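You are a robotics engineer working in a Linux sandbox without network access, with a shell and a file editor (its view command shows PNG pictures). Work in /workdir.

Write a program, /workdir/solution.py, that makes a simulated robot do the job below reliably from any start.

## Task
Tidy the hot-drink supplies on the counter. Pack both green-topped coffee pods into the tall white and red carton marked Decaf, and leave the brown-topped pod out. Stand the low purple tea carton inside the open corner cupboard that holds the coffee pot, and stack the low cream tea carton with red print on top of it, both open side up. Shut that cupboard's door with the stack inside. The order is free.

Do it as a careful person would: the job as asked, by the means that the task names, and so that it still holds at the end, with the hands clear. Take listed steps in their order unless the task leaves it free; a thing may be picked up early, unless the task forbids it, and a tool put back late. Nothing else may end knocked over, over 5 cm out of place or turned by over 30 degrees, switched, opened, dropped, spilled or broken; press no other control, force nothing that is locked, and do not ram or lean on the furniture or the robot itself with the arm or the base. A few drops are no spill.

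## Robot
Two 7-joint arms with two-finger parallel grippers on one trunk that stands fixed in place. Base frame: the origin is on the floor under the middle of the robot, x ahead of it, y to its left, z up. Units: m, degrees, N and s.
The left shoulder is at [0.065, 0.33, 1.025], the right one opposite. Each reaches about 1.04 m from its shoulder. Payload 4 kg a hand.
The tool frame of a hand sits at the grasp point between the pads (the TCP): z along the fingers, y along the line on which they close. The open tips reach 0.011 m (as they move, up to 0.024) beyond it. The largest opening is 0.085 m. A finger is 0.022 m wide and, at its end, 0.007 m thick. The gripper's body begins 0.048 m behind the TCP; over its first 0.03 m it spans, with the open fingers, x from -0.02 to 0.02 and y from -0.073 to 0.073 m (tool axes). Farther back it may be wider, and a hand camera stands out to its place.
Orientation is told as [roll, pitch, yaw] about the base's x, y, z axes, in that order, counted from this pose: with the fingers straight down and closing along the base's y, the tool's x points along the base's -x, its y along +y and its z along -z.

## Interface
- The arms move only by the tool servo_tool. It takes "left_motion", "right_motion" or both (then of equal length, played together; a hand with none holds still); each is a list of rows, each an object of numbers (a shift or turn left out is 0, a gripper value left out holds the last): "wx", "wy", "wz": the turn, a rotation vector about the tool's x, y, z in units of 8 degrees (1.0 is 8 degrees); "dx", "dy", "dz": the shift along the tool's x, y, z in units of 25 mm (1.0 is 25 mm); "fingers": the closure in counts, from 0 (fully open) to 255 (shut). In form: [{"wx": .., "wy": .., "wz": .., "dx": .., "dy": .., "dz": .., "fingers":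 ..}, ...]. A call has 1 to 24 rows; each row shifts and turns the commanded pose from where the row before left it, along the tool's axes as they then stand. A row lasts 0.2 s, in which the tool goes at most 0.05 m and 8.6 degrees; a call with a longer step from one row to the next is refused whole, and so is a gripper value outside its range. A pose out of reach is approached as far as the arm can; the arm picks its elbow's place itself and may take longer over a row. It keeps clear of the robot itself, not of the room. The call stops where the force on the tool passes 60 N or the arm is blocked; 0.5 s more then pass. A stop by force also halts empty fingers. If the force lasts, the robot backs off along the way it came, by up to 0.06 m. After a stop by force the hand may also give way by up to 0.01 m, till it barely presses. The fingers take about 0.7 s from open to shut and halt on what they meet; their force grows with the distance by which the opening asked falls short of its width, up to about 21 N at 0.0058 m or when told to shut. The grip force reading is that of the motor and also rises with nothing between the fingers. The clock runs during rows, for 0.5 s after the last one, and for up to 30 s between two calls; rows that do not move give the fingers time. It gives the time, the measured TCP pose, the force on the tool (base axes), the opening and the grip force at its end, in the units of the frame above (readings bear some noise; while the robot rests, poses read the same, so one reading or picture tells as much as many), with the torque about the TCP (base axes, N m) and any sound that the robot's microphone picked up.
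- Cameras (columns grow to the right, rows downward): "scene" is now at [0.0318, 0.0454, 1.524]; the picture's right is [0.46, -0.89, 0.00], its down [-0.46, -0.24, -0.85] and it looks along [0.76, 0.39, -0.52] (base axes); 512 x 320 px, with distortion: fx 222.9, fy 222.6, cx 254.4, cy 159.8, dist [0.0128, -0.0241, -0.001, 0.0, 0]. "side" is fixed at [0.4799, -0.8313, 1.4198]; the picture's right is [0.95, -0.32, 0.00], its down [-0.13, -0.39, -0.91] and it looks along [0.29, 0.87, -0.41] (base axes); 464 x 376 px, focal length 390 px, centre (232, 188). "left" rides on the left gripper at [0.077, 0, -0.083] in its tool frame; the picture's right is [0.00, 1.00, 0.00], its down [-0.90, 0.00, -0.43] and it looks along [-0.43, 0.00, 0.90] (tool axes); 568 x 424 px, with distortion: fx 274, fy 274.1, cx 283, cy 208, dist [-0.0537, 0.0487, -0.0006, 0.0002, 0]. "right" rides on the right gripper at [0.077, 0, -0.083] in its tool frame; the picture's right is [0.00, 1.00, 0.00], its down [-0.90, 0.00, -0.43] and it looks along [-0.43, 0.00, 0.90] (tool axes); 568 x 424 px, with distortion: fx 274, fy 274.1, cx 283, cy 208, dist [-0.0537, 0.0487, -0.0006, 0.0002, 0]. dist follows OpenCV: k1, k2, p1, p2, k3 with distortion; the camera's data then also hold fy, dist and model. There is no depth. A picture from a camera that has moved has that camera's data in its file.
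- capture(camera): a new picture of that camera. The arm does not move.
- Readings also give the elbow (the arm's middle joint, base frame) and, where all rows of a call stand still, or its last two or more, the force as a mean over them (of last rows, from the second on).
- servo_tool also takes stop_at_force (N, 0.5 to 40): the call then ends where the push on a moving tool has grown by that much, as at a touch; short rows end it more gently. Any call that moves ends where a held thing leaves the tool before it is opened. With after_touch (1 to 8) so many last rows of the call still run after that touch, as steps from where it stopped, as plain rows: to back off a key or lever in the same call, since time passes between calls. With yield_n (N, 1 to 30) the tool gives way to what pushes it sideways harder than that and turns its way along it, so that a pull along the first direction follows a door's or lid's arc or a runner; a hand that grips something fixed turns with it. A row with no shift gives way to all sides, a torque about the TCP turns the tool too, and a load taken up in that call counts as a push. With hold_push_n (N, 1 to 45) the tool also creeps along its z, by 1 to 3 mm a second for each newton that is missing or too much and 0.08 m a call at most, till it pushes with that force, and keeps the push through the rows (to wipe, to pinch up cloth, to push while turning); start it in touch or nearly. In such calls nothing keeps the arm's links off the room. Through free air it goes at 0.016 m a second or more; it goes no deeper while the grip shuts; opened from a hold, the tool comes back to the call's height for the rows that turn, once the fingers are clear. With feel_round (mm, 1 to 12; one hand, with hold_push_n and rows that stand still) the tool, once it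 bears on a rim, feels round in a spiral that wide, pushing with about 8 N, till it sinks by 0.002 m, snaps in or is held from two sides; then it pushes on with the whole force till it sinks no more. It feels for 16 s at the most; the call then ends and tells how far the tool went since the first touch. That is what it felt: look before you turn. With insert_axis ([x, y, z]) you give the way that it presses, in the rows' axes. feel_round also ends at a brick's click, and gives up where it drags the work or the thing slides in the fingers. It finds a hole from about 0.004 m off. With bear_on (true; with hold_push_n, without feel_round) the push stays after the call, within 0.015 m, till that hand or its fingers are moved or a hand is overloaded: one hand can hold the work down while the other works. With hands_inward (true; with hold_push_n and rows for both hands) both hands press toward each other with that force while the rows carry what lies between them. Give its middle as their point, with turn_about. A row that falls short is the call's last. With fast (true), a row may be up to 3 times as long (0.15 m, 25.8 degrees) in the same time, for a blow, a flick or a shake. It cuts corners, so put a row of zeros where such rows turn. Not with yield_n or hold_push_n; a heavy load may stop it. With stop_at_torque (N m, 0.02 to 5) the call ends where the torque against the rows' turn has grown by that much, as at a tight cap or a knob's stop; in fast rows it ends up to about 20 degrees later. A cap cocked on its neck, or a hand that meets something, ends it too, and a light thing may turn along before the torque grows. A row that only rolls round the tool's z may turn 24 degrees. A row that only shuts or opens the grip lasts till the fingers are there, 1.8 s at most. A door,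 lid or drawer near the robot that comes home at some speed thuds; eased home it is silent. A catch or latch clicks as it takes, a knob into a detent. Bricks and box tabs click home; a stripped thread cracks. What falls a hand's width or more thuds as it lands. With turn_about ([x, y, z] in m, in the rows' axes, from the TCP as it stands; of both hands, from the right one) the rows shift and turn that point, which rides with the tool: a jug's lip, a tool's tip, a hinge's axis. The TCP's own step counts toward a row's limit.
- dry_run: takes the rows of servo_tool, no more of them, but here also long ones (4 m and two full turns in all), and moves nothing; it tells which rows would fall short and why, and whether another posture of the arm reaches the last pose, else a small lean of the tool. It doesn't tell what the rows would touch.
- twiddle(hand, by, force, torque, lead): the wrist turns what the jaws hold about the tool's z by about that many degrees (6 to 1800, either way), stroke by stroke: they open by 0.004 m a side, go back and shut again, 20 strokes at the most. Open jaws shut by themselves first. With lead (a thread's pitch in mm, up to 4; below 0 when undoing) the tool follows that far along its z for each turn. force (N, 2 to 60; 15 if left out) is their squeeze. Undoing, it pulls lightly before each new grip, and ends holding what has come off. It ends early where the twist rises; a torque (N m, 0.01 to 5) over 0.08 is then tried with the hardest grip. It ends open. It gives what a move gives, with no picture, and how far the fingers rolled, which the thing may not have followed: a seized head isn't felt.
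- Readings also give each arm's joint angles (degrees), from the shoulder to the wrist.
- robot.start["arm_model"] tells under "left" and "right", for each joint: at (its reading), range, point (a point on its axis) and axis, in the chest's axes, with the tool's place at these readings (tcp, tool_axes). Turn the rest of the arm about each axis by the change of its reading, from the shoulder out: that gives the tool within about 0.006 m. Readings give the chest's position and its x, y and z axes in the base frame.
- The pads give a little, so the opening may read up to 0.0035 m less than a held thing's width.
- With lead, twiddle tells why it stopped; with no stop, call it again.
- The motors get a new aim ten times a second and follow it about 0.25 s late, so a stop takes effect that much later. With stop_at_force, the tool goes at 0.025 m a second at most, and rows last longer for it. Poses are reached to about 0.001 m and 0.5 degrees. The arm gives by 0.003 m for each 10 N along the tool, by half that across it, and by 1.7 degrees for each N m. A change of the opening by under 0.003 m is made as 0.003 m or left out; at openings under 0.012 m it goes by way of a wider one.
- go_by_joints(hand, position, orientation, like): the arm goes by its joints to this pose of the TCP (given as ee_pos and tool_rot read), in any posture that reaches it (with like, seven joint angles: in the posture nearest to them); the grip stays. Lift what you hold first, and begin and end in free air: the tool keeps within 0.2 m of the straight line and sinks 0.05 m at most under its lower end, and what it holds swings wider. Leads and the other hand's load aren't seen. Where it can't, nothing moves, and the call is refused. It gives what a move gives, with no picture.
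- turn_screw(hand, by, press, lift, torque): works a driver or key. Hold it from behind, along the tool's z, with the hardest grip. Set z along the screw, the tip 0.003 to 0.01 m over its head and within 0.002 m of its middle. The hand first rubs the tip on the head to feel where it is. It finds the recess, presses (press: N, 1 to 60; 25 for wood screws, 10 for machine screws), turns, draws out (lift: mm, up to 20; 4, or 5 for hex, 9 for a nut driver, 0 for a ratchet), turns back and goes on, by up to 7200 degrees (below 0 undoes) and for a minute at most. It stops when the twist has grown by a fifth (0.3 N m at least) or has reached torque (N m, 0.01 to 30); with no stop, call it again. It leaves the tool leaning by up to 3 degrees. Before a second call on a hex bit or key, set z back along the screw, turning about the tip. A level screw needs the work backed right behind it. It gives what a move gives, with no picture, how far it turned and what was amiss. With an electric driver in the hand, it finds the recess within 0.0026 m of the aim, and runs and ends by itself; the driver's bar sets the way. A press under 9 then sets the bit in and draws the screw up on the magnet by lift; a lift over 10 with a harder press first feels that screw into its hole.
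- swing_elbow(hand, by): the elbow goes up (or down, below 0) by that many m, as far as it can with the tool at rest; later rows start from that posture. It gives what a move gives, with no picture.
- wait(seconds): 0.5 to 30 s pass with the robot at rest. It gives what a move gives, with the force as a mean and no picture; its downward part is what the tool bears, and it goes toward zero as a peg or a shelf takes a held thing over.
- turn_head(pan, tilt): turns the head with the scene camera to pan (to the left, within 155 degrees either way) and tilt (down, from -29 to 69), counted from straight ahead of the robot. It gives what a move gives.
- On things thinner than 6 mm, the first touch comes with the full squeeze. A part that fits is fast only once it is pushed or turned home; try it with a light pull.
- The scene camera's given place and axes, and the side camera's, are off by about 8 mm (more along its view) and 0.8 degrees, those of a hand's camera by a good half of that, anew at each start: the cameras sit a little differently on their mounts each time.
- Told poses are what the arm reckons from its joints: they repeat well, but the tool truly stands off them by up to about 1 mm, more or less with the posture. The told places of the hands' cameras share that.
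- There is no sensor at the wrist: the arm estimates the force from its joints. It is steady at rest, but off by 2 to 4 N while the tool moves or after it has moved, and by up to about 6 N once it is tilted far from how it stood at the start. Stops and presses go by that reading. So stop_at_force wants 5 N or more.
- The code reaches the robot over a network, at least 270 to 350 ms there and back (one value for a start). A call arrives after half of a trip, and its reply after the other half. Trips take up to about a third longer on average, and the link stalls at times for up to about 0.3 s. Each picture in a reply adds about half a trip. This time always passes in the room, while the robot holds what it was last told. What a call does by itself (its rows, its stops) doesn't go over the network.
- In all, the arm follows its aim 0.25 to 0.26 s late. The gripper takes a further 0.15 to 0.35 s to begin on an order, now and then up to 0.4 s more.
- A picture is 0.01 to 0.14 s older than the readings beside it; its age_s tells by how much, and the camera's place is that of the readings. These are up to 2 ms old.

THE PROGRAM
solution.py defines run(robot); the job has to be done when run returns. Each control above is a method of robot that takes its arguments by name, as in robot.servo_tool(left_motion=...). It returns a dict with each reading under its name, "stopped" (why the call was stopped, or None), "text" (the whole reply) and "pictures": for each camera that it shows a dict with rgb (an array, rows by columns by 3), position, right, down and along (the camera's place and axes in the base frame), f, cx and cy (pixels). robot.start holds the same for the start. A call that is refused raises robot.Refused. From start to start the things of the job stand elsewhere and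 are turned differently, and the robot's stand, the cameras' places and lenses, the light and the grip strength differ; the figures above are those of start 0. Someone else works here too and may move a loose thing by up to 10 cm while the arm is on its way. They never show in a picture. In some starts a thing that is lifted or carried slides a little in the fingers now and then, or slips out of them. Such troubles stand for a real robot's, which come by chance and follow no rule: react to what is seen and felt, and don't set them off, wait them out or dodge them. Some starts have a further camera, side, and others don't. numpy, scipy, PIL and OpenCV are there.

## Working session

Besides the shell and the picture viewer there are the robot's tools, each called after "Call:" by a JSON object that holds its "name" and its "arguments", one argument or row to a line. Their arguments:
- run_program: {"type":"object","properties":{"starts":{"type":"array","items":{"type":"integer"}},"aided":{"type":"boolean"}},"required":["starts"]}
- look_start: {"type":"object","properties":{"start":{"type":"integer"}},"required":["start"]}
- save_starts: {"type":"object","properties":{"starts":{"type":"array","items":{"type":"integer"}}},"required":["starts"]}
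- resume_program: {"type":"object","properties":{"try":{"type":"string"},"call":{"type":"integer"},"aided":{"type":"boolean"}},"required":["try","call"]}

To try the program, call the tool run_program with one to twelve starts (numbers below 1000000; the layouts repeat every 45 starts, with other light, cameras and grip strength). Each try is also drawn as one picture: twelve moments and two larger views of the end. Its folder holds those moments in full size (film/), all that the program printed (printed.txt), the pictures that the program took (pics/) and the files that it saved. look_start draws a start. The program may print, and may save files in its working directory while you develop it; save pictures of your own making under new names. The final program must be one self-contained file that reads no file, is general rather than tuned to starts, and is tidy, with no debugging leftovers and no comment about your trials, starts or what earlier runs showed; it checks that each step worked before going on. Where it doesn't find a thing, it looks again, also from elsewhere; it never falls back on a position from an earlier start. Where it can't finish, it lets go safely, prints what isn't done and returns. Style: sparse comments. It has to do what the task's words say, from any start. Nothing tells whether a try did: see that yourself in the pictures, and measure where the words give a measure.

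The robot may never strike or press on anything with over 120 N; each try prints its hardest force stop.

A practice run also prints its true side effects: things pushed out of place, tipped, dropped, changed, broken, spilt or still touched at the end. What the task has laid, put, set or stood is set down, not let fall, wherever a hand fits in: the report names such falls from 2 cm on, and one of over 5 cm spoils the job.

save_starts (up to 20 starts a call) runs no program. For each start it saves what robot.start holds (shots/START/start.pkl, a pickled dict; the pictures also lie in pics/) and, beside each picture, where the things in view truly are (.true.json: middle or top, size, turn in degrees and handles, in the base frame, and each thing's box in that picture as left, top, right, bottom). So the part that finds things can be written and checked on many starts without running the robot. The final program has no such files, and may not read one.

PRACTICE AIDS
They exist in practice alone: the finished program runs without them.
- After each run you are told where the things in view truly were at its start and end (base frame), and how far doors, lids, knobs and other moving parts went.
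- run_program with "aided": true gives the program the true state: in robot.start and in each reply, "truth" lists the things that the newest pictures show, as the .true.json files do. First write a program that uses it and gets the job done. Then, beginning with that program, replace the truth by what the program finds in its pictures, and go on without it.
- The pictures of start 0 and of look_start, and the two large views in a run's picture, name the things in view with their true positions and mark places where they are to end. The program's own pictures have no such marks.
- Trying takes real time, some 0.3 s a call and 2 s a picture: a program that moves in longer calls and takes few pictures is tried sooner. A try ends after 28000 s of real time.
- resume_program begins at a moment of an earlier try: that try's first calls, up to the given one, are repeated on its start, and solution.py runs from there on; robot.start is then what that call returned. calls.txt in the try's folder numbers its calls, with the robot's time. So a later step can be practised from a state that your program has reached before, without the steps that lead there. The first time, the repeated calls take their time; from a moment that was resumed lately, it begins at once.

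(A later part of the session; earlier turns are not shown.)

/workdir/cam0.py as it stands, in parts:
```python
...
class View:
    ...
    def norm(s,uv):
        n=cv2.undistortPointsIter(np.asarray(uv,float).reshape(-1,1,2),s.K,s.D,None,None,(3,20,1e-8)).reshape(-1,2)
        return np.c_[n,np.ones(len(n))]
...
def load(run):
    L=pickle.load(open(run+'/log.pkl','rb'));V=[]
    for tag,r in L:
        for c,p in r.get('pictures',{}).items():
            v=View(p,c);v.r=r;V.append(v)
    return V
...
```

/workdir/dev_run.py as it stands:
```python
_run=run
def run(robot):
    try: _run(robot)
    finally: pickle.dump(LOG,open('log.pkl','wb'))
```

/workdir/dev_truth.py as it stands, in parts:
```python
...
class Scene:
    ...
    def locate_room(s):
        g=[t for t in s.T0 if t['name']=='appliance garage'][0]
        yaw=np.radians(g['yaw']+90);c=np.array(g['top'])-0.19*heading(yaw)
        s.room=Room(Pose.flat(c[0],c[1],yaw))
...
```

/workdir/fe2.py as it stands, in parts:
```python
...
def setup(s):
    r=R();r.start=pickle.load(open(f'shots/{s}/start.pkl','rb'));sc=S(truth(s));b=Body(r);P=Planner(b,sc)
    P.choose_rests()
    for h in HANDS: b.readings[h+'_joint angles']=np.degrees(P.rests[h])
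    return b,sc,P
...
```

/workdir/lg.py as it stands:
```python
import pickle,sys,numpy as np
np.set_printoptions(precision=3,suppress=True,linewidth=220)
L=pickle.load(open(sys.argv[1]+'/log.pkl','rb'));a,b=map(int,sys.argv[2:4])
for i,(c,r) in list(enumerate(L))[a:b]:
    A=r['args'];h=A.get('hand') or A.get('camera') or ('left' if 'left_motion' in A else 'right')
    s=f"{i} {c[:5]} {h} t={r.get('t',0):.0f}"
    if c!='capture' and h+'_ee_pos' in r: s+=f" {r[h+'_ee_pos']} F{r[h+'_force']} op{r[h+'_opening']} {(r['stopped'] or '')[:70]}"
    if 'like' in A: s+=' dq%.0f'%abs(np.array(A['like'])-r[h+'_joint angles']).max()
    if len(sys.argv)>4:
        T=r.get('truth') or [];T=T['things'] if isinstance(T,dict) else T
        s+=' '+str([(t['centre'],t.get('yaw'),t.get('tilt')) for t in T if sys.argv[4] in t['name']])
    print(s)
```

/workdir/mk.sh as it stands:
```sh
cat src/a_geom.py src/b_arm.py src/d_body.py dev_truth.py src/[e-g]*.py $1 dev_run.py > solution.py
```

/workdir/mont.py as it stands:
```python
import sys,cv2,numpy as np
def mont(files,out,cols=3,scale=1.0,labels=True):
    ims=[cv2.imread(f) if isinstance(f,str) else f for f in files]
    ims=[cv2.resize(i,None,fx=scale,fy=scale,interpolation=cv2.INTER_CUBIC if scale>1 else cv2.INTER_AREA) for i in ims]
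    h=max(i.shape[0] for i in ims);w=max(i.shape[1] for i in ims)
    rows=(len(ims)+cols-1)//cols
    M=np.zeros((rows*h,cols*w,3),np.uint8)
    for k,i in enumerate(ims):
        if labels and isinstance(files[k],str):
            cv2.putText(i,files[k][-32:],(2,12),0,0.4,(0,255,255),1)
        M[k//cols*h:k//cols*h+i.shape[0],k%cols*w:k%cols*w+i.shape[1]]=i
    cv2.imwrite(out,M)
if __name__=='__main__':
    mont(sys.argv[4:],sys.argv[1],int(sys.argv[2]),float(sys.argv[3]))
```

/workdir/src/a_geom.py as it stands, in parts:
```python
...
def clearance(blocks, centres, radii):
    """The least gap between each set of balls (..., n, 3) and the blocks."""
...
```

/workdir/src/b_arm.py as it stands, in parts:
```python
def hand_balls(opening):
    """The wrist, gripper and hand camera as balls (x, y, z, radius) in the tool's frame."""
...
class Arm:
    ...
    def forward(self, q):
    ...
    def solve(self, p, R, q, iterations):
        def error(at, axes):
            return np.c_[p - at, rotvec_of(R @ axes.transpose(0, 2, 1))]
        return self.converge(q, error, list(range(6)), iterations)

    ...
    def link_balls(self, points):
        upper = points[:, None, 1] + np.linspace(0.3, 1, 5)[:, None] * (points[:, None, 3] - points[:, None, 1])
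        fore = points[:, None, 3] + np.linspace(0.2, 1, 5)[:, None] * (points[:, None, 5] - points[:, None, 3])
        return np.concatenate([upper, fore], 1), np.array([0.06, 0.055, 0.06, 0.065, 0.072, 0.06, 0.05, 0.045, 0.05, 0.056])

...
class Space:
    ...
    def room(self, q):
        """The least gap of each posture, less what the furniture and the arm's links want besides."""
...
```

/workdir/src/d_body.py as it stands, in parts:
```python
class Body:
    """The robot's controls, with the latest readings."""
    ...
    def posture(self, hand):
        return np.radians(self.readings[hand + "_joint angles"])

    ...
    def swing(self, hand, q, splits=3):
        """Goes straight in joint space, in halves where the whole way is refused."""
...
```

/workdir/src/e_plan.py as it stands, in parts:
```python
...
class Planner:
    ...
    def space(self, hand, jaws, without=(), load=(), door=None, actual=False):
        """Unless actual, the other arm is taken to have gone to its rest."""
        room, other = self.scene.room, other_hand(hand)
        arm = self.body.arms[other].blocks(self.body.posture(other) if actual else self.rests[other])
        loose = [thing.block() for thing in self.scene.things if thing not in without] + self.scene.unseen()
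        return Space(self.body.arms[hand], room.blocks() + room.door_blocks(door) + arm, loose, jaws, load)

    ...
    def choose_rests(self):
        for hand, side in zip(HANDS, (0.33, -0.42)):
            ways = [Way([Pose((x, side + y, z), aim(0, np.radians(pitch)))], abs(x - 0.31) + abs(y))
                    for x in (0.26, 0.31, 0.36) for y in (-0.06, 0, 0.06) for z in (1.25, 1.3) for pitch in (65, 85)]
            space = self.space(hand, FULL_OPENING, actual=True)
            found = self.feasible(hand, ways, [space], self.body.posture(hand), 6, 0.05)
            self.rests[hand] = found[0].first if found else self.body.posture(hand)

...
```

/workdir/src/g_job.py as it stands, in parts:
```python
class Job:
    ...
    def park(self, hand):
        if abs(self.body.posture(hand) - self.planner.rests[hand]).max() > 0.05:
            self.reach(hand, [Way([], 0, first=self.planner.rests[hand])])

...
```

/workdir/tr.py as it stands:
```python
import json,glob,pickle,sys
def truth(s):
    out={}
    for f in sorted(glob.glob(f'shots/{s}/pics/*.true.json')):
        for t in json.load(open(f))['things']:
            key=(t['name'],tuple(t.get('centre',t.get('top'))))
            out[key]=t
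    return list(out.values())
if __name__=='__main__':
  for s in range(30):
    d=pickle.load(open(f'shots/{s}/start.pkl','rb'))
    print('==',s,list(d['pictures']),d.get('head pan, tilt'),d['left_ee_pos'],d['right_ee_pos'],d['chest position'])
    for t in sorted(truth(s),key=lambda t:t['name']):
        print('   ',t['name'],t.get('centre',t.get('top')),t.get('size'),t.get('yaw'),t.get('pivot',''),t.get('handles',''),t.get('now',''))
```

```bash
cd /workdir; python lg.py runs/010_start0 0 10; python - <<'E'
import pickle,numpy as np
L=pickle.load(open('/workdir/runs/010_start0/log.pkl','rb'))
for c,r in L[-3:]: print(c,{k:np.round(v,3) if k!='hand' and 'motion' not in k else v for k,v in r['args'].items()},r['left_joint angles'],r['left_tool_rot'])
print(r['text'][:1200])
E
ls runs/010_start0/film; python mont.py v/m.png 2 1 $(ls runs/010_start0/film/* | tail -4)
```

```text
0 servo left t=298 [0.6614, 0.5273, 1.1094] F[-3.0, 2.1, 1.8] op0.0 
1 go_by left t=303 [0.3932, 0.6485, 1.1688] F[-0.9, -13.3, 3.3] op0.0 stopped (left hand): the arm was blocked (hand on something outside);  dq58
servo_tool {'left_motion': [{'fingers': 255}]} [-1.6, 24.8, -6.3, 90.2, 69.9, 54.6, -99.3] [-0.1, 57.8, -123.0]
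go_by_joints {'hand': 'left', 'position': array([0.19 , 0.492, 1.348]), 'orientation': array([-117.637,   59.199,  127.406]), 'like': array([ 15.096, -39.921, -30.144, 139.27 ,  82.891,  99.021, -73.091])} [10.4, 18.1, 21.4, 99.8, 62.7, 81.7, -69.0] [-61.4, 39.9, -145.9]
t: 303.0
left_ee_pos: [0.3932, 0.6485, 1.1688]
left_tool_rot: [-61.4, 39.9, -145.9]
left_force: [-0.9, -13.3, 3.3]
left_moment: [-0.18, -0.32, -0.22]
left_opening: 0.0
left_finger_force: 15.1
left_joint angles: [10.4, 18.1, 21.4, 99.8, 62.7, 81.7, -69.0]
left_elbow: [0.191, 0.3119, 1.4239]
right_ee_pos: [0.3109, -0.4192, 1.2993]
right_tool_rot: [0.0, 25.0, -179.7]
right_force: [-0.1, -2.5, -1.3]
right_moment: [0.27, -0.08, 0.22]
right_opening: 0.0624
right_finger_force: 0.0
right_joint angles: [7.5, -20.5, 19.9, 78.6, 1.5, 96.3, 13.4]
right_elbow: [-0.083, -0.3549, 1.42]
chest position: [0.0001, -0.0003, 1.0248]
chest axes: [[1.0, 0.001, -0.0005], [-0.001, 1.0, 0.0006], [0.0005, -0.0006, 1.0]]
head pan, tilt: [27.3, 31.3]
stops so far: 1
stopped (left hand): the arm was blocked (hand on something outside); the commanded pose is now the measured one
00_0s.png
01_23s.png
02_43s.png
03_61s.png
04_79s.png
05_99s.png
06_126s.png
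07_153s.png
08_182s.png
09_220s.png
10_259s.png
11_303s.png
```

```bash
cd /workdir; cat > t7.py <<'E'
from fe2 import *
b,sc,P=setup(0);arm=b.arms['left']
q0=np.radians([-1.6, 24.8, -6.3, 90.2, 69.9, 54.6, -99.3]);q1=np.radians([ 15.096, -39.921, -30.144, 139.27 ,  82.891,  99.021, -73.091])
Q=np.linspace(q0,q1,11);p=arm.forward(Q)[0];d=(p[-1]-p[0])/np.linalg.norm(p[-1]-p[0])
print(np.c_[p,np.linalg.norm(np.cross(p-p[0],d),axis=1),P.space('left',0).room(Q)])
L=pickle.load(open('runs/009_start0/log.pkl','rb'));cur=dict(b.robot.start)
for i,(c,r) in enumerate(L):
    if c=='go_by_joints':
        A=r['args'];h=A['hand'];q0=np.array(cur[h+'_joint angles']);q1=np.array(A['like'])
        p=b.arms[h].forward(np.radians(np.linspace(q0,q1,21)))[0];d=(p[-1]-p[0])/np.linalg.norm(p[-1]-p[0])
        print(i,h[0],'dq %.0f'%abs(q1-q0).max(),'dist %.2f'%np.linalg.norm(p[-1]-p[0]),'dev %.3f'%np.linalg.norm(np.cross(p-p[0],d),axis=1).max(),'dt %.1f'%(r['t']-cur['t']),'err',(np.array(r[h+'_joint angles'])-q1).round()) if abs(q1-q0).max()>30 or abs(np.array(r[h+'_joint angles'])-q1).max()>3 else 0
    cur.update({k:v for k,v in r.items() if k!='t' or v})
E
python t7.py
```

```text
[[0.661 0.527 1.11  0.    0.102]
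 [0.622 0.507 1.147 0.023 0.122]
 [0.58  0.49  1.182 0.041 0.159]
 [0.535 0.477 1.214 0.053 0.164]
 [0.489 0.469 1.243 0.061 0.154]
 [0.441 0.464 1.27  0.063 0.138]
 [0.392 0.463 1.293 0.06  0.114]
 [0.342 0.466 1.312 0.052 0.102]
 [0.291 0.472 1.328 0.039 0.068]
 [0.241 0.481 1.34  0.022 0.051]
 [0.19  0.492 1.348 0.    0.063]]
0 l dq 161 dist 0.13 dev 0.017 dt 9.1 err [-2.  0. -1. -0. -1. -0.  1.]
1 r dq 55 dist 0.26 dev 0.035 dt 4.0 err [-2.  0. -4.  0.  2. -1. -1.]
2 r dq 46 dist 0.27 dev 0.029 dt 3.3 err [-1. -0. -2. -0.  1. -1.  0.]
4 r dq 99 dist 0.85 dev 0.124 dt 6.8 err [-2.  0. -0.  0. -1.  0.  1.]
5 l dq 75 dist 0.30 dev 0.048 dt 4.8 err [ 2. -0.  2.  0.  1.  0. -1.]
7 l dq 88 dist 0.22 dev 0.125 dt 6.2 err [ 1. -0.  1.  0. -0.  0. -0.]
9 l dq 32 dist 0.10 dev 0.004 dt 3.4 err [ 1. -0.  2. -0.  0. -0. -1.]
11 l dq 78 dist 0.28 dev 0.104 dt 5.7 err [ 2. -0.  2.  0. -1. -1.  0.]
13 l dq 72 dist 0.10 dev 0.045 dt 5.3 err [ 0. -0.  1.  1. -0. -1. -0.]
15 l dq 89 dist 0.42 dev 0.054 dt 6.3 err [-2.  0. -1.  0. -1. -0.  1.]
16 r dq 58 dist 0.47 dev 0.063 dt 4.0 err [ 2. -0.  3.  0. -1. -0.  1.]
21 r dq 65 dist 0.19 dev 0.022 dt 4.3 err [ 1. -0.  1. -0.  1.  0. -1.]
30 r dq 17 dist 0.09 dev 0.005 dt 1.8 err [ 1.  0.  2. -0. -9.  0.  8.]
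41 r dq 48 dist 0.35 dev 0.050 dt 3.2 err [ 0. -1. -1.  0.  1. -0. -1.]
60 r dq 68 dist 0.64 dev 0.082 dt 5.3 err [ 0. -0.  0.  0.  0. -0. -0.]
62 l dq 73 dist 0.66 dev 0.094 dt 4.3 err [-0. -0. -1. -0.  1.  0. -0.]
71 l dq 33 dist 0.48 dev 0.047 dt 3.3 err [ 0.  0.  1.  0. -1. -1.  1.]
83 l dq 76 dist 0.55 dev 0.102 dt 4.9 err [-0. -0. -3.  0.  3. -0. -1.]
91 l dq 34 dist 0.28 dev 0.022 dt 2.9 err [  3.   5.   0. -10.  -2.  10.  -3.]
93 l dq 56 dist 0.21 dev 0.041 dt 4.3 err [ 0.  1.  1.  0. -4. -1.  4.]
94 l dq 28 dist 0.04 dev 0.016 dt 2.4 err [-2. -2. -4. -0. -6.  3.  7.]
95 l dq 54 dist 0.13 dev 0.017 dt 3.7 err [-3. -2. -5.  0.  1.  3. -0.]
97 l dq 8 dist 0.16 dev 0.007 dt 3.0 err [-2. -1. -3.  0.  1.  2.  0.]
99 l dq 39 dist 0.12 dev 0.013 dt 4.5 err [-1.  0. -1. -0.  1. -0. -0.]
100 l dq 61 dist 0.15 dev 0.027 dt 3.7 err [ 1. -1.  2.  0. -1. -1.  0.]
102 l dq 64 dist 0.14 dev 0.049 dt 5.1 err [-1.  0. -2.  0.  1.  1. -0.]
104 l dq 21 dist 0.18 dev 0.009 dt 2.7 err [ 1. -1.  3.  0. -2. -1.  0.]
109 l dq 55 dist 0.71 dev 0.111 dt 4.3 err [-0. -0. -0. -0. -0. -0.  0.]
111 l dq 54 dist 0.16 dev 0.032 dt 4.4 err [ 2. -0.  1.  0.  1.  0. -1.]
114 l dq 70 dist 0.43 dev 0.107 dt 4.4 err [ 1. -0.  4.  0. -3. -2.  0.]
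138 l dq 41 dist 0.41 dev 0.026 dt 4.3 err [-1. -0. -1. -0. -1.  0.  0.]
```

```bash
cd /workdir; cat > ex4.py <<'E'
def run(robot):
    b=Body(robot)
    q0=b.posture('left');q1=np.radians([ 15.096, -39.921, -30.144, 139.27 ,  82.891,  99.021, -73.091])
    for q in np.linspace(q0,q1,11)[1:]:
        t=b.readings['t'];s=b.swing('left',q,0)
        print('%.1f'%(b.readings['t']-t),np.degrees(q).round(),np.degrees(b.posture('left')-q).round(),s,b.readings['text'].split('stops so far')[-1][:200].replace('\n','|'))
E
sh mk.sh ex4.py
```

```text
(no output)
```

Call:
{"name": "resume_program", "arguments": {
  "try": "009_start0",
  "call": 138
}}

```text
start 0: the program ran to its end; ended at 309 s after 10 calls; force stops 0; side effects: none; picture: runs/011_start0/film.png
truly, at the start (base frame, m): decaf coffee pod middle [0.687, -0.118, 0.91], turned 13.0 degrees; coffee pod box middle [0.941, -0.315, 0.965], turned 25.0 degrees; decaf coffee pod middle [0.631, -0.248, 0.91], turned -51.0 degrees; tea box middle [0.838, -0.057, 0.929], turned -175.0 degrees; appliance garage top [0.807, 0.824, 0.91], turned -45.0 degrees; tea box middle [0.653, 0.056, 0.929], turned -121.0 degrees; appliance garage door middle [0.388, 0.685, 1.098], turned to 95.0 degrees (shut 0.0, open 95.0)
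truly, at the end (base frame, m): coffee pod box middle [0.941, -0.315, 0.965], turned 25.0 degrees; tea box middle [0.787, 0.725, 0.947], turned -123.0 degrees; appliance garage top [0.807, 0.824, 0.91], turned -45.0 degrees; tea box middle [0.787, 0.725, 1.028], turned -123.0 degrees; appliance garage door middle [0.388, 0.685, 1.098], turned to 95.0 degrees (shut 0.0, open 95.0); microwave stop button middle [0.332, 0.647, 1.385], slid to -0.0 (shut 0.0, open 0.002); microwave start button middle [0.376, 0.647, 1.385], slid to -0.0 (shut 0.0, open 0.002); microwave door middle [0.074, 0.663, 1.5], turned to 0.0 degrees (shut 0.0, open 100.0); microwave time dial middle [0.354, 0.638, 1.507], turned to 0.0 degrees (shut 0.0, open 330.0); microwave turntable middle [0.083, 0.843, 1.378], turned to 0.0 degrees (shut 0.0, open 90.0)
truly, parts that move: appliance garage door turns from 0 (shut) to 95 (open) degrees: 95 at the start, 95 to 95 on the way, 95 at the end; corner cabinet drawer slides from 0 (shut) to 380 (open) mm: 0 at the start, 0 to 0 on the way, 0 at the end; microwave start button slides from 0 (shut) to 2 (open) mm: -0 at the start, -0 to -0 on the way, -0 at the end; microwave stop button slides from 0 (shut) to 2 (open) mm: -0 at the start, -0 to -0 on the way, -0 at the end; microwave time dial turns from 0 (shut) to 330 (open) degrees: 0 at the start, 0 to 0 on the way, 0 at the end; microwave door turns from 0 (shut) to 100 (open) degrees: 0 at the start, 0 to 0 on the way, 0 at the end; microwave turntable turns from 0 (shut) to 90 (open) degrees: 0 at the start, 0 to 0 on the way, 0 at the end
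joint 
1.4 [  2.  12. -11. 100.  72.  63. -94.] [ 2. -0.  3.  0. -1. -1.  0.] None t: 297.3|left_ee_pos: [0.5798, 0.4895, 1.182]|left_tool_rot: [-15.6, 62.1, -141.0]|left_force: [-3.6, 0.7, 2.5]|left_moment: [-0.21, -0.36, -0.45]|left_opening: 0.0|left_finger_force: 15.3|left_joint 
1.4 [  3.   5. -13. 105.  74.  68. -91.] [ 3. -0.  4.  0. -0. -1.  0.] None t: 298.7|left_ee_pos: [0.535, 0.4776, 1.2144]|left_tool_rot: [-25.8, 64.1, -151.9]|left_force: [-3.3, 1.6, 2.4]|left_moment: [-0.31, -0.44, -0.47]|left_opening: 0.0|left_finger_force: 15.5|left_joint 
1.4 [  5.  -1. -16. 110.  75.  72. -89.] [ 4. -0.  4.  0.  0. -0. -0.] None t: 300.1|left_ee_pos: [0.4882, 0.4688, 1.2438]|left_tool_rot: [-37.9, 65.8, -164.3]|left_force: [-2.6, 1.1, 0.9]|left_moment: [-0.17, -0.44, -0.33]|left_opening: 0.0|left_finger_force: 15.5|left_joint
1.3 [  7.  -8. -18. 115.  76.  77. -86.] [-0. -0. -0. -0. -0. -0.  0.] None t: 301.4|left_ee_pos: [0.4402, 0.4648, 1.2695]|left_tool_rot: [-51.6, 66.4, -177.5]|left_force: [-4.0, 0.3, 2.0]|left_moment: [-0.22, -0.34, -0.39]|left_opening: 0.0|left_finger_force: 15.4|left_joint
1.4 [  8. -14. -21. 120.  78.  81. -84.] [-1. -0. -0.  0.  0. -1.  0.] None t: 302.8|left_ee_pos: [0.3913, 0.4634, 1.293]|left_tool_rot: [-66.3, 66.5, 168.2]|left_force: [-4.2, -1.0, 0.5]|left_moment: [0.06, -0.53, -0.31]|left_opening: 0.0|left_finger_force: 15.1|left_joint a
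1.4 [ 10. -21. -23. 125.  79.  86. -81.] [-2. -0. -1. -0. -0. -1.  0.] None t: 304.2|left_ee_pos: [0.3421, 0.4658, 1.3123]|left_tool_rot: [-80.6, 65.5, 155.6]|left_force: [-4.9, 1.9, -0.1]|left_moment: [0.09, -0.42, -0.66]|left_opening: 0.0|left_finger_force: 15.7|left_joint 
1.4 [ 12. -27. -25. 129.  80.  90. -78.] [-1. -0. -0.  0.  0. -1.  0.] None t: 305.6|left_ee_pos: [0.2911, 0.4728, 1.3286]|left_tool_rot: [-94.3, 64.0, 144.0]|left_force: [-4.0, 0.5, 0.0]|left_moment: [0.0, -0.51, -0.53]|left_opening: 0.0|left_finger_force: 15.0|left_joint an
1.4 [ 13. -33. -28. 134.  82.  95. -76.] [-1. -1. -0.  0.  0. -1.  0.] None t: 307.0|left_ee_pos: [0.2403, 0.4815, 1.3405]|left_tool_rot: [-106.5, 61.6, 134.6]|left_force: [-4.5, 0.5, 0.1]|left_moment: [0.12, -0.4, -0.47]|left_opening: 0.0|left_finger_force: 15.4|left_joint a
1.4 [ 15. -40. -30. 139.  83.  99. -73.] [-1. -1. -0.  0.  0. -1. -0.] None t: 308.4|left_ee_pos: [0.1892, 0.4925, 1.3475]|left_tool_rot: [-118.0, 59.3, 126.9]|left_force: [-4.8, 0.8, 1.5]|left_moment: [0.07, -0.32, -0.48]|left_opening: 0.0|left_finger_force: 15.2|left_joint
```

```bash
cd /workdir; cat > ex4.py <<'E'
def run(robot):
    b=Body(robot)
    q0=b.posture('left');q1=np.radians([ 15.096, -39.921, -30.144, 139.27 ,  82.891,  99.021, -73.091])
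    for f in (0.5,1,0.5,0.3,0.8,0.2,0.9,0.2,1,0.3,0,0.7,0,0.85,0):
        q=q0+f*(q1-q0);dq=np.degrees(abs(q-b.posture('left')).max())
        t=b.readings['t'];s=b.swing('left',q,0)
        print(f,'dq %.0f dt %.1f'%(dq,b.readings['t']-t),np.degrees(b.posture('left')-q).round(),s,b.readings['text'].split('head pan')[-1][20:200].replace('\n','|'))
        if s: break
E
sh mk.sh ex4.py
```

```text
(no output)
```

Call:
{"name": "resume_program", "arguments": {
  "try": "009_start0",
  "call": 138
}}

```text
start 0: the program ran to its end; ended at 297 s after 2 calls; force stops 0; side effects: none; picture: runs/012_start0/film.png
truly, at the start (base frame, m): decaf coffee pod middle [0.687, -0.118, 0.91], turned 13.0 degrees; coffee pod box middle [0.941, -0.315, 0.965], turned 25.0 degrees; decaf coffee pod middle [0.631, -0.248, 0.91], turned -51.0 degrees; tea box middle [0.838, -0.057, 0.929], turned -175.0 degrees; appliance garage top [0.807, 0.824, 0.91], turned -45.0 degrees; tea box middle [0.653, 0.056, 0.929], turned -121.0 degrees; appliance garage door middle [0.388, 0.685, 1.098], turned to 95.0 degrees (shut 0.0, open 95.0)
truly, at the end (base frame, m): coffee pod box middle [0.941, -0.315, 0.965], turned 25.0 degrees; tea box middle [0.787, 0.725, 0.947], turned -123.0 degrees; tea box middle [0.787, 0.725, 1.028], turned -123.0 degrees; appliance garage door middle [0.388, 0.685, 1.098], turned to 95.0 degrees (shut 0.0, open 95.0); microwave start button middle [0.376, 0.647, 1.385], slid to -0.0 (shut 0.0, open 0.002); microwave stop button middle [0.332, 0.647, 1.385], slid to -0.0 (shut 0.0, open 0.002); microwave time dial middle [0.354, 0.638, 1.507], turned to 0.0 degrees (shut 0.0, open 330.0)
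truly, parts that move: appliance garage door turns from 0 (shut) to 95 (open) degrees: 95 at the start, 95 to 95 on the way, 95 at the end; corner cabinet drawer slides from 0 (shut) to 380 (open) mm: 0 at the start, 0 to 0 on the way, 0 at the end; microwave start button slides from 0 (shut) to 2 (open) mm: -0 at the start, -0 to -0 on the way, -0 at the end; microwave stop button slides from 0 (shut) to 2 (open) mm: -0 at the start, -0 to -0 on the way, -0 at the end; microwave time dial turns from 0 (shut) to 330 (open) degrees: 0 at the start, 0 to 0 on the way, 0 at the end
0.5 dq 32 dt 2.6 [ 1. -0.  1.  0.  0. -0.  0.] None 
1 dq 32 dt 0.0 [ -7.  32.  13. -24.  -6. -22. -13.] it found no way there; nothing moved; nothing moved
```

```bash
cd /workdir; cat > ex4.py <<'E'
def run(robot):
    j=Job(robot);b=j.body;j.scene.locate_room();j.planner.choose_rests();h='right';j.park('left');j.park(h)
    sp=j.planner.space(h,0.085,actual=True);arm=sp.arm;rng=np.random.default_rng(1);out=[]
    while len(out)<170:
        q0=b.posture(h);q=q0+rng.uniform(-0.6,0.6,7)
        q[3]=np.clip(q[3]+0.15,1.3,2.47);q=np.clip(q,arm.limits[0]+0.05,arm.limits[1]-0.05)
        Q=np.linspace(q0,q,12);p,R,pts,_=arm.forward(Q)
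        if sp.room(Q).min()<0.0 or clearance(sp.furniture,np.concatenate([pts,p[:,None]],1),0).min()<0.2 or p[:,2].min()<1.08: continue
        t=b.readings['t'];s=b.swing(h,q,0);out.append((q0,q,b.posture(h),b.readings['t']-t,s))
        if s and 'nothing' not in s: print(s);break
    pickle.dump(out,open('o.pkl','wb'))
E
sh mk.sh ex4.py
```

```text
(no output)
```

Call:
{"name": "run_program", "arguments": {
  "starts": [0],
  "aided": true
}}

```text
start 0: the simulator could not run this start; take another
```

```bash
cd /workdir; ls runs runs/013* 2>/dev/null; cat runs/013*/printed.txt 2>/dev/null | head; cat > ex4.py <<'E'
def run(robot):
    j=Job(robot);b=j.body;j.scene.locate_room();j.planner.choose_rests();h='right';j.park('left');j.park(h)
    sp=j.planner.space(h,0.085,actual=True);arm=sp.arm;rng=np.random.default_rng(1);out=[]
    for _ in range(4000):
        if len(out)>=140: break
        q0=b.posture(h);q=q0+rng.uniform(-0.6,0.6,7)
        q[3]=np.clip(q[3]+0.15,1.3,2.47);q=np.clip(q,arm.limits[0]+0.05,arm.limits[1]-0.05)
        Q=np.linspace(q0,q,12);p,R,pts,_=arm.forward(Q)
        if sp.room(Q)[3:].min()<0.0 or clearance(sp.furniture,np.concatenate([pts,p[:,None]],1),0)[3:].min()<0.2 or p[:,2].min()<1.08: continue
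        t=b.readings['t'];s=b.swing(h,q,0);out.append((q0,q,b.posture(h),b.readings['t']-t,s))
        if s and 'nothing' not in s: print(s);break
    print(len(out));pickle.dump(out,open('o.pkl','wb'))
E
sh mk.sh ex4.py
```

```text
runs:
002_start1
005_start0
006_start0
007_start0
008_start0
009_start0
010_start0
011_start0
012_start0
013_start0

runs/013_start0:
pics
printed.txt
solution.py
```

Call:
{"name": "run_program", "arguments": {
  "starts": [0],
  "aided": true
}}

```text
start 0: the program ran to its end; ended at 154 s after 54 calls; force stops 0; side effects: none; picture: runs/014_start0/film.png
truly, at the start (base frame, m): decaf coffee pod middle [0.687, -0.118, 0.91], turned 13.0 degrees; coffee pod box middle [0.941, -0.315, 0.965], turned 25.0 degrees; decaf coffee pod middle [0.631, -0.248, 0.91], turned -51.0 degrees; tea box middle [0.838, -0.057, 0.929], turned -175.0 degrees; appliance garage top [0.807, 0.824, 0.91], turned -45.0 degrees; tea box middle [0.653, 0.056, 0.929], turned -121.0 degrees; appliance garage door middle [0.388, 0.685, 1.098], turned to 95.0 degrees (shut 0.0, open 95.0)
truly, at the end (base frame, m): decaf coffee pod middle [0.687, -0.118, 0.91], turned 13.0 degrees; coffee pod box middle [0.941, -0.315, 0.965], turned 25.0 degrees; decaf coffee pod middle [0.631, -0.248, 0.91], turned -51.0 degrees; tea box middle [0.838, -0.057, 0.929], turned -175.0 degrees; appliance garage top [0.807, 0.824, 0.91], turned -45.0 degrees; tea box middle [0.653, 0.056, 0.929], turned -121.0 degrees; appliance garage door middle [0.388, 0.685, 1.098], turned to 95.0 degrees (shut 0.0, open 95.0); microwave stop button middle [0.332, 0.647, 1.385], slid to -0.0 (shut 0.0, open 0.002); microwave start button middle [0.376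, 0.647, 1.385], slid to -0.0 (shut 0.0, open 0.002); microwave time dial middle [0.354, 0.638, 1.507], turned to 0.0 degrees (shut 0.0, open 330.0)
truly, parts that move: appliance garage door turns from 0 (shut) to 95 (open) degrees: 95 at the start, 95 to 95 on the way, 95 at the end; microwave stop button slides from 0 (shut) to 2 (open) mm: -0 at the start, -0 to -0 on the way, -0 at the end; microwave start button slides from 0 (shut) to 2 (open) mm: -0 at the start, -0 to -0 on the way, -0 at the end; microwave time dial turns from 0 (shut) to 330 (open) degrees: 0 at the start, 0 to 0 on the way, 0 at the end; gas range front left knob turns from 0 (shut) to 160 (open) degrees: 0 at the start, 0 to 0 on the way, 0 at the end; utensil cabinet top drawer slides from 0 (shut) to 390 (open) mm: 0 at the start, 0 to 0 on the way, 0 at the end; gas range back left knob turns from 0 (shut) to 160 (open) degrees: 0 at the start, 0 to 0 on the way, 0 at the end
52
```

```bash
cd /workdir; cat > t7.py <<'E'
from fe2 import *
b,sc,P=setup(0);arm=b.arms['right']
O=pickle.load(open('runs/014_start0/o.pkl','rb'))
def fold(Q):
    p,R,pts,_=arm.forward(Q);links,r=arm.link_balls(pts);hb=hand_balls(0.085);tool=p[:,None]+hb[:,:3]@R.transpose(0,2,1)
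    return (np.linalg.norm(tool[:,:,None]-links[:,None,:5],axis=-1)-hb[:,3,None]-r[:5]).min(),(np.linalg.norm(tool-arm.shoulder,axis=-1)-hb[:,3]).min()
for q0,q,q1,dt,s in O:
    dq=np.degrees(abs(q-q0).max());Q=np.linspace(q0,q,12)
    print('dq %.0f dt %.1f'%(dq,dt),np.degrees(q).round(),'err %.0f'%np.degrees(abs(q1-q).max()),'fold %.2f %.2f'%fold(Q),'NO' if s else '') if s or dt>1.5+dq/20 or abs(q1-q).max()>0.1 or q[3]>2.35 else 0
E
python t7.py
```

```text
dq 33 dt 3.5 [ 16.  17.  38.  92. -24.   9.  73.] err 5 fold 0.24 0.50 
dq 24 dt 3.0 [ -6.  41.  71.  99. -35.  -1.  69.] err 6 fold 0.25 0.48 
dq 29 dt 3.1 [-63.  19.  34.  78. -36.  24.  76.] err 0 fold 0.25 0.50 
dq 31 dt 3.5 [-46.  61.  60.  74.   7. -41.  97.] err 52 fold 0.24 0.54 
dq 29 dt 2.4 [ -19.   -1.  -18.   79. -172.  -99.   92.] err 7 fold 0.01 0.14 
dq 30 dt 3.3 [  34.  -46.  -20.  120. -100.  -95.   43.] err 20 fold 0.16 0.31 
dq 33 dt 0.0 [ 45. -16.   9. 137. -62. -98.  64.] err 33 fold 0.11 0.27 NO
dq 33 dt 3.1 [  81.  -56.   14.  121.  -95. -114.   63.] err 16 fold 0.11 0.33 
dq 32 dt 2.6 [  55.  -40.   -2.  119. -107. -114.   34.] err 10 fold 0.10 0.30 
dq 30 dt 2.8 [ 36. -36.  25. 142. -80. -76.  43.] err 6 fold 0.12 0.24 
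dq 34 dt 0.0 [ 30. -67.  -4. 142. -55. -76.   8.] err 34 fold 0.12 0.24 NO
dq 34 dt 0.0 [-11. -38.   1. 142. -54. -44.  32.] err 34 fold 0.14 0.24 NO
dq 33 dt 3.1 [ -6. -19. -27. 142. -68. -15.  79.] err 3 fold 0.13 0.22 
dq 27 dt 4.0 [-16. -36. -54. 142. -44. -33. 100.] err 63 fold 0.13 0.22 
dq 30 dt 2.6 [ 61. -32. -18. 142. -39. -96. 152.] err 0 fold 0.12 0.23 
dq 19 dt 10.0 [  80.  -50.  -32.  142.  -48. -110.  167.] err 194 fold 0.11 0.25 
```

```bash
cd /workdir; cat >> t7.py <<'E'
print()
for q0,q,q1,dt,s in O:
    if abs(q1-q).max()>0.15 or s:
        Q=np.linspace(q0,q,12);_,_,pts,_=arm.forward([q,q1]);p=arm.forward(Q)[0]
        print(np.degrees(q0).round(),np.degrees(q).round(),np.degrees(q1).round(),'elb',pts[0,3].round(2),pts[1,3].round(2),'tcp',p[-1].round(2),'sink %.2f'%(min(p[0,2],p[-1,2])-p[:,2].min()),'NO' if s else '')
E
python t7.py | tail -12
```

```text
dq 30 dt 2.6 [ 61. -32. -18. 142. -39. -96. 152.] err 0 fold 0.12 0.23 
dq 19 dt 10.0 [  80.  -50.  -32.  142.  -48. -110.  167.] err 194 fold 0.11 0.25 

[-24.  49.  55.  88. -24. -17.  96.] [-46.  61.  60.  74.   7. -41.  97.] [-68.  49.   9.  73.   2. -39. 144.] elb [ 0.31 -0.6   1.23] [ 0.17 -0.63  1.3 ] tcp [ 0.33 -1.18  1.16] sink 0.00 
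[   5.  -27.  -35.  112. -119.  -85.   40.] [  34.  -46.  -20.  120. -100.  -95.   43.] [  54.  -41.  -19.  120.  -95. -114.   41.] elb [-0.19 -0.5   1.32] [-0.1  -0.56  1.34] tcp [ 0.22 -0.48  1.41] sink 0.00 
[  54.  -41.  -19.  120.  -95. -114.   41.] [ 45. -16.   9. 137. -62. -98.  64.] [  54.  -41.  -19.  120.  -95. -114.   41.] elb [-0.02 -0.41  1.43] [-0.1  -0.56  1.34] tcp [ 0.39 -0.45  1.4 ] sink 0.00 NO
[  54.  -41.  -19.  120.  -95. -114.   41.] [  81.  -56.   14.  121.  -95. -114.   63.] [ 66. -53.  17. 121. -99. -98.  66.] elb [ 0.01 -0.68  1.26] [-0.07 -0.64  1.28] tcp [ 0.33 -0.58  1.26] sink 0.00 
[ 66. -53.  17. 121. -99. -98.  66.] [  55.  -40.   -2.  119. -107. -114.   34.] [  45.  -40.   -3.  119. -109. -106.   36.] elb [-0.09 -0.56  1.35] [-0.13 -0.53  1.34] tcp [ 0.24 -0.53  1.31] sink 0.00 
[ 30. -35.  23. 142. -79. -71.  42.] [ 30. -67.  -4. 142. -55. -76.   8.] [ 30. -35.  23. 142. -79. -71.  42.] elb [-0.27 -0.53  1.19] [-0.14 -0.46  1.37] tcp [ 0.13 -0.54  1.48] sink 0.00 NO
[-11. -10.  -0. 134. -89. -42.  46.] [-11. -38.   1. 142. -54. -44.  32.] [-11. -10.  -0. 134. -89. -42.  46.] elb [-0.19 -0.28  1.36] [-0.01 -0.32  1.44] tcp [ 0.31 -0.56  1.35] sink 0.00 NO
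[ -7. -19. -27. 142. -65. -15.  76.] [-16. -36. -54. 142. -44. -33. 100.] [ 47. -11. -27. 142. -69. -72. 130.] elb [-0.19 -0.27  1.36] [ 0.01 -0.4   1.44] tcp [ 0.39 -0.12  1.27] sink 0.00 
[ 61. -32. -18. 142. -39. -95. 152.] [  80.  -50.  -32.  142.  -48. -110.  167.] [ -84.  -43.   35.  143.   51. -100.  -26.] elb [ 0.01 -0.65  1.29] [ 0.03 -0.05  1.34] tcp [ 0.08 -0.4   1.53] sink 0.00 
```

```bash
cd /workdir; cat > t7.py <<'E'
from fe2 import *
b,sc,P=setup(0);arm=b.arms['right']
O=pickle.load(open('runs/014_start0/o.pkl','rb'))
for q0,q,q1,dt,s in O:
    p,R,_,_=arm.forward(q);m,e=arm.solve(p,R,q0,30)
    d=lambda a,b:np.degrees(abs(a-b).max())
    print('j4 %3.0f j6 %4.0f  got-like %3.0f  minnorm-like %3.0f  got-minnorm %3.0f  res %.4f dt-dq/20 %.1f'%(np.degrees(q[3]),np.degrees(q[5]),d(q1,q),d(m[0],q),d(q1,m[0]),e[0],dt-d(q1,q0)/20),'NO' if s else '')
E
python t7.py | paste - - | expand -t 90
```

```text
j4 105 j6   85  got-like   1  minnorm-like  17  got-minnorm  17  res 0.0000 dt-dq/20 1.1  j4 106 j6   68  got-like   2  minnorm-like  24  got-minnorm  22  res 0.0000 dt-dq/20 0.9 
j4  88 j6   87  got-like   2  minnorm-like  25  got-minnorm  23  res 0.0000 dt-dq/20 1.0  j4  94 j6   97  got-like   1  minnorm-like  34  got-minnorm  34  res 0.0000 dt-dq/20 1.2 
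j4  82 j6   76  got-like   0  minnorm-like  34  got-minnorm  35  res 0.0000 dt-dq/20 1.1  j4  89 j6   42  got-like   3  minnorm-like  30  got-minnorm  26  res 0.0000 dt-dq/20 1.1 
j4  92 j6    9  got-like   5  minnorm-like   5  got-minnorm   1  res 0.0000 dt-dq/20 1.9  j4  74 j6    3  got-like   2  minnorm-like  12  got-minnorm  10  res 0.0000 dt-dq/20 1.1 
j4  99 j6   -1  got-like   6  minnorm-like   2  got-minnorm   4  res 0.0000 dt-dq/20 1.8  j4  95 j6    4  got-like   6  minnorm-like  26  got-minnorm  20  res 0.0000 dt-dq/20 1.7 
j4  78 j6   24  got-like   0  minnorm-like  10  got-minnorm  10  res 0.0000 dt-dq/20 1.7  j4  88 j6   16  got-like   5  minnorm-like  21  got-minnorm  17  res 0.0000 dt-dq/20 1.0 
j4  88 j6  -18  got-like   3  minnorm-like  14  got-minnorm  17  res 0.0000 dt-dq/20 1.1  j4  74 j6  -41  got-like  52  minnorm-like  10  got-minnorm  41  res 0.0000 dt-dq/20 1.1 
j4  99 j6  -32  got-like   1  minnorm-like   3  got-minnorm   2  res 0.0000 dt-dq/20 1.1  j4 100 j6  -61  got-like   2  minnorm-like  11  got-minnorm   9  res 0.0000 dt-dq/20 1.2 
j4 116 j6  -39  got-like   1  minnorm-like   7  got-minnorm   7  res 0.0000 dt-dq/20 1.1  j4 102 j6  -69  got-like   3  minnorm-like   5  got-minnorm   8  res 0.0000 dt-dq/20 1.0 
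j4 115 j6  -85  got-like   0  minnorm-like   5  got-minnorm   5  res 0.0000 dt-dq/20 1.1  j4  94 j6 -104  got-like   1  minnorm-like  20  got-minnorm  18  res 0.0000 dt-dq/20 1.3 
j4  74 j6 -114  got-like   2  minnorm-like  33  got-minnorm  31  res 0.0000 dt-dq/20 0.8  j4 104 j6 -114  got-like   1  minnorm-like   1  got-minnorm   2  res 0.0000 dt-dq/20 0.9 
j4 111 j6 -114  got-like   1  minnorm-like   1  got-minnorm   2  res 0.0000 dt-dq/20 1.1  j4 106 j6 -114  got-like   2  minnorm-like   3  got-minnorm   1  res 0.0011 dt-dq/20 1.0 
j4 111 j6 -106  got-like   5  minnorm-like  11  got-minnorm   6  res 0.0000 dt-dq/20 1.1  j4 102 j6 -107  got-like   5  minnorm-like   2  got-minnorm   8  res 0.0000 dt-dq/20 1.1 
j4 101 j6 -114  got-like   2  minnorm-like   8  got-minnorm   5  res 0.0044 dt-dq/20 1.1  j4 124 j6 -114  got-like   3  minnorm-like   9  got-minnorm   6  res 0.0000 dt-dq/20 0.9 
j4 117 j6 -114  got-like   3  minnorm-like  12  got-minnorm   9  res 0.0158 dt-dq/20 1.0  j4 105 j6 -114  got-like   5  minnorm-like  34  got-minnorm  29  res 0.0000 dt-dq/20 1.2 
j4  79 j6  -99  got-like   7  minnorm-like  10  got-minnorm   3  res 0.0000 dt-dq/20 1.1  j4  84 j6 -105  got-like   1  minnorm-like  24  got-minnorm  25  res 0.0000 dt-dq/20 1.2 
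j4  74 j6 -114  got-like   4  minnorm-like  10  got-minnorm   6  res 0.0142 dt-dq/20 1.0  j4  87 j6  -85  got-like   5  minnorm-like  12  got-minnorm   7  res 0.0000 dt-dq/20 1.1 
j4  91 j6 -109  got-like   4  minnorm-like  16  got-minnorm  11  res 0.0015 dt-dq/20 1.1  j4  93 j6 -114  got-like   3  minnorm-like   2  got-minnorm   0  res 0.0000 dt-dq/20 1.1 
j4 133 j6  -80  got-like   2  minnorm-like   5  got-minnorm   7  res 0.0000 dt-dq/20 0.9  j4 114 j6  -63  got-like   0  minnorm-like  21  got-minnorm  21  res 0.0000 dt-dq/20 1.1 
j4 112 j6  -86  got-like   1  minnorm-like  17  got-minnorm  16  res 0.0000 dt-dq/20 1.0  j4 120 j6  -95  got-like  20  minnorm-like  22  got-minnorm  41  res 0.0000 dt-dq/20 0.8 
j4 137 j6  -98  got-like  33  minnorm-like   6  got-minnorm  33  res 0.0000 dt-dq/20 0.0 NO                                                                                         j4 121 j6 -114  got-like  16  minnorm-like  11  got-minnorm   6  res 0.0000 dt-dq/20 1.3 
j4 119 j6 -114  got-like  10  minnorm-like   5  got-minnorm   5  res 0.0000 dt-dq/20 1.1  j4 142 j6  -76  got-like   6  minnorm-like  18  got-minnorm  24  res 0.0000 dt-dq/20 1.1 
j4 142 j6  -76  got-like  34  minnorm-like   4  got-minnorm  31  res 0.0000 dt-dq/20 0.0 NO                                                                                         j4 130 j6  -64  got-like   2  minnorm-like  21  got-minnorm  23  res 0.0000 dt-dq/20 1.4 
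j4 134 j6  -42  got-like   1  minnorm-like  15  got-minnorm  16  res 0.0000 dt-dq/20 1.1  j4 142 j6  -44  got-like  34  minnorm-like   5  got-minnorm  32  res 0.0000 dt-dq/20 0.0 NO
j4 142 j6  -15  got-like   3  minnorm-like   3  got-minnorm   2  res 0.0000 dt-dq/20 1.6  j4 142 j6  -33  got-like  63  minnorm-like   9  got-minnorm  57  res 0.0000 dt-dq/20 1.1 
j4 142 j6  -96  got-like   0  minnorm-like  10  got-minnorm  10  res 0.0000 dt-dq/20 1.1  j4 142 j6 -110  got-like 194  minnorm-like  14  got-minnorm 182  res 0.0000 dt-dq/20 1.1 
```

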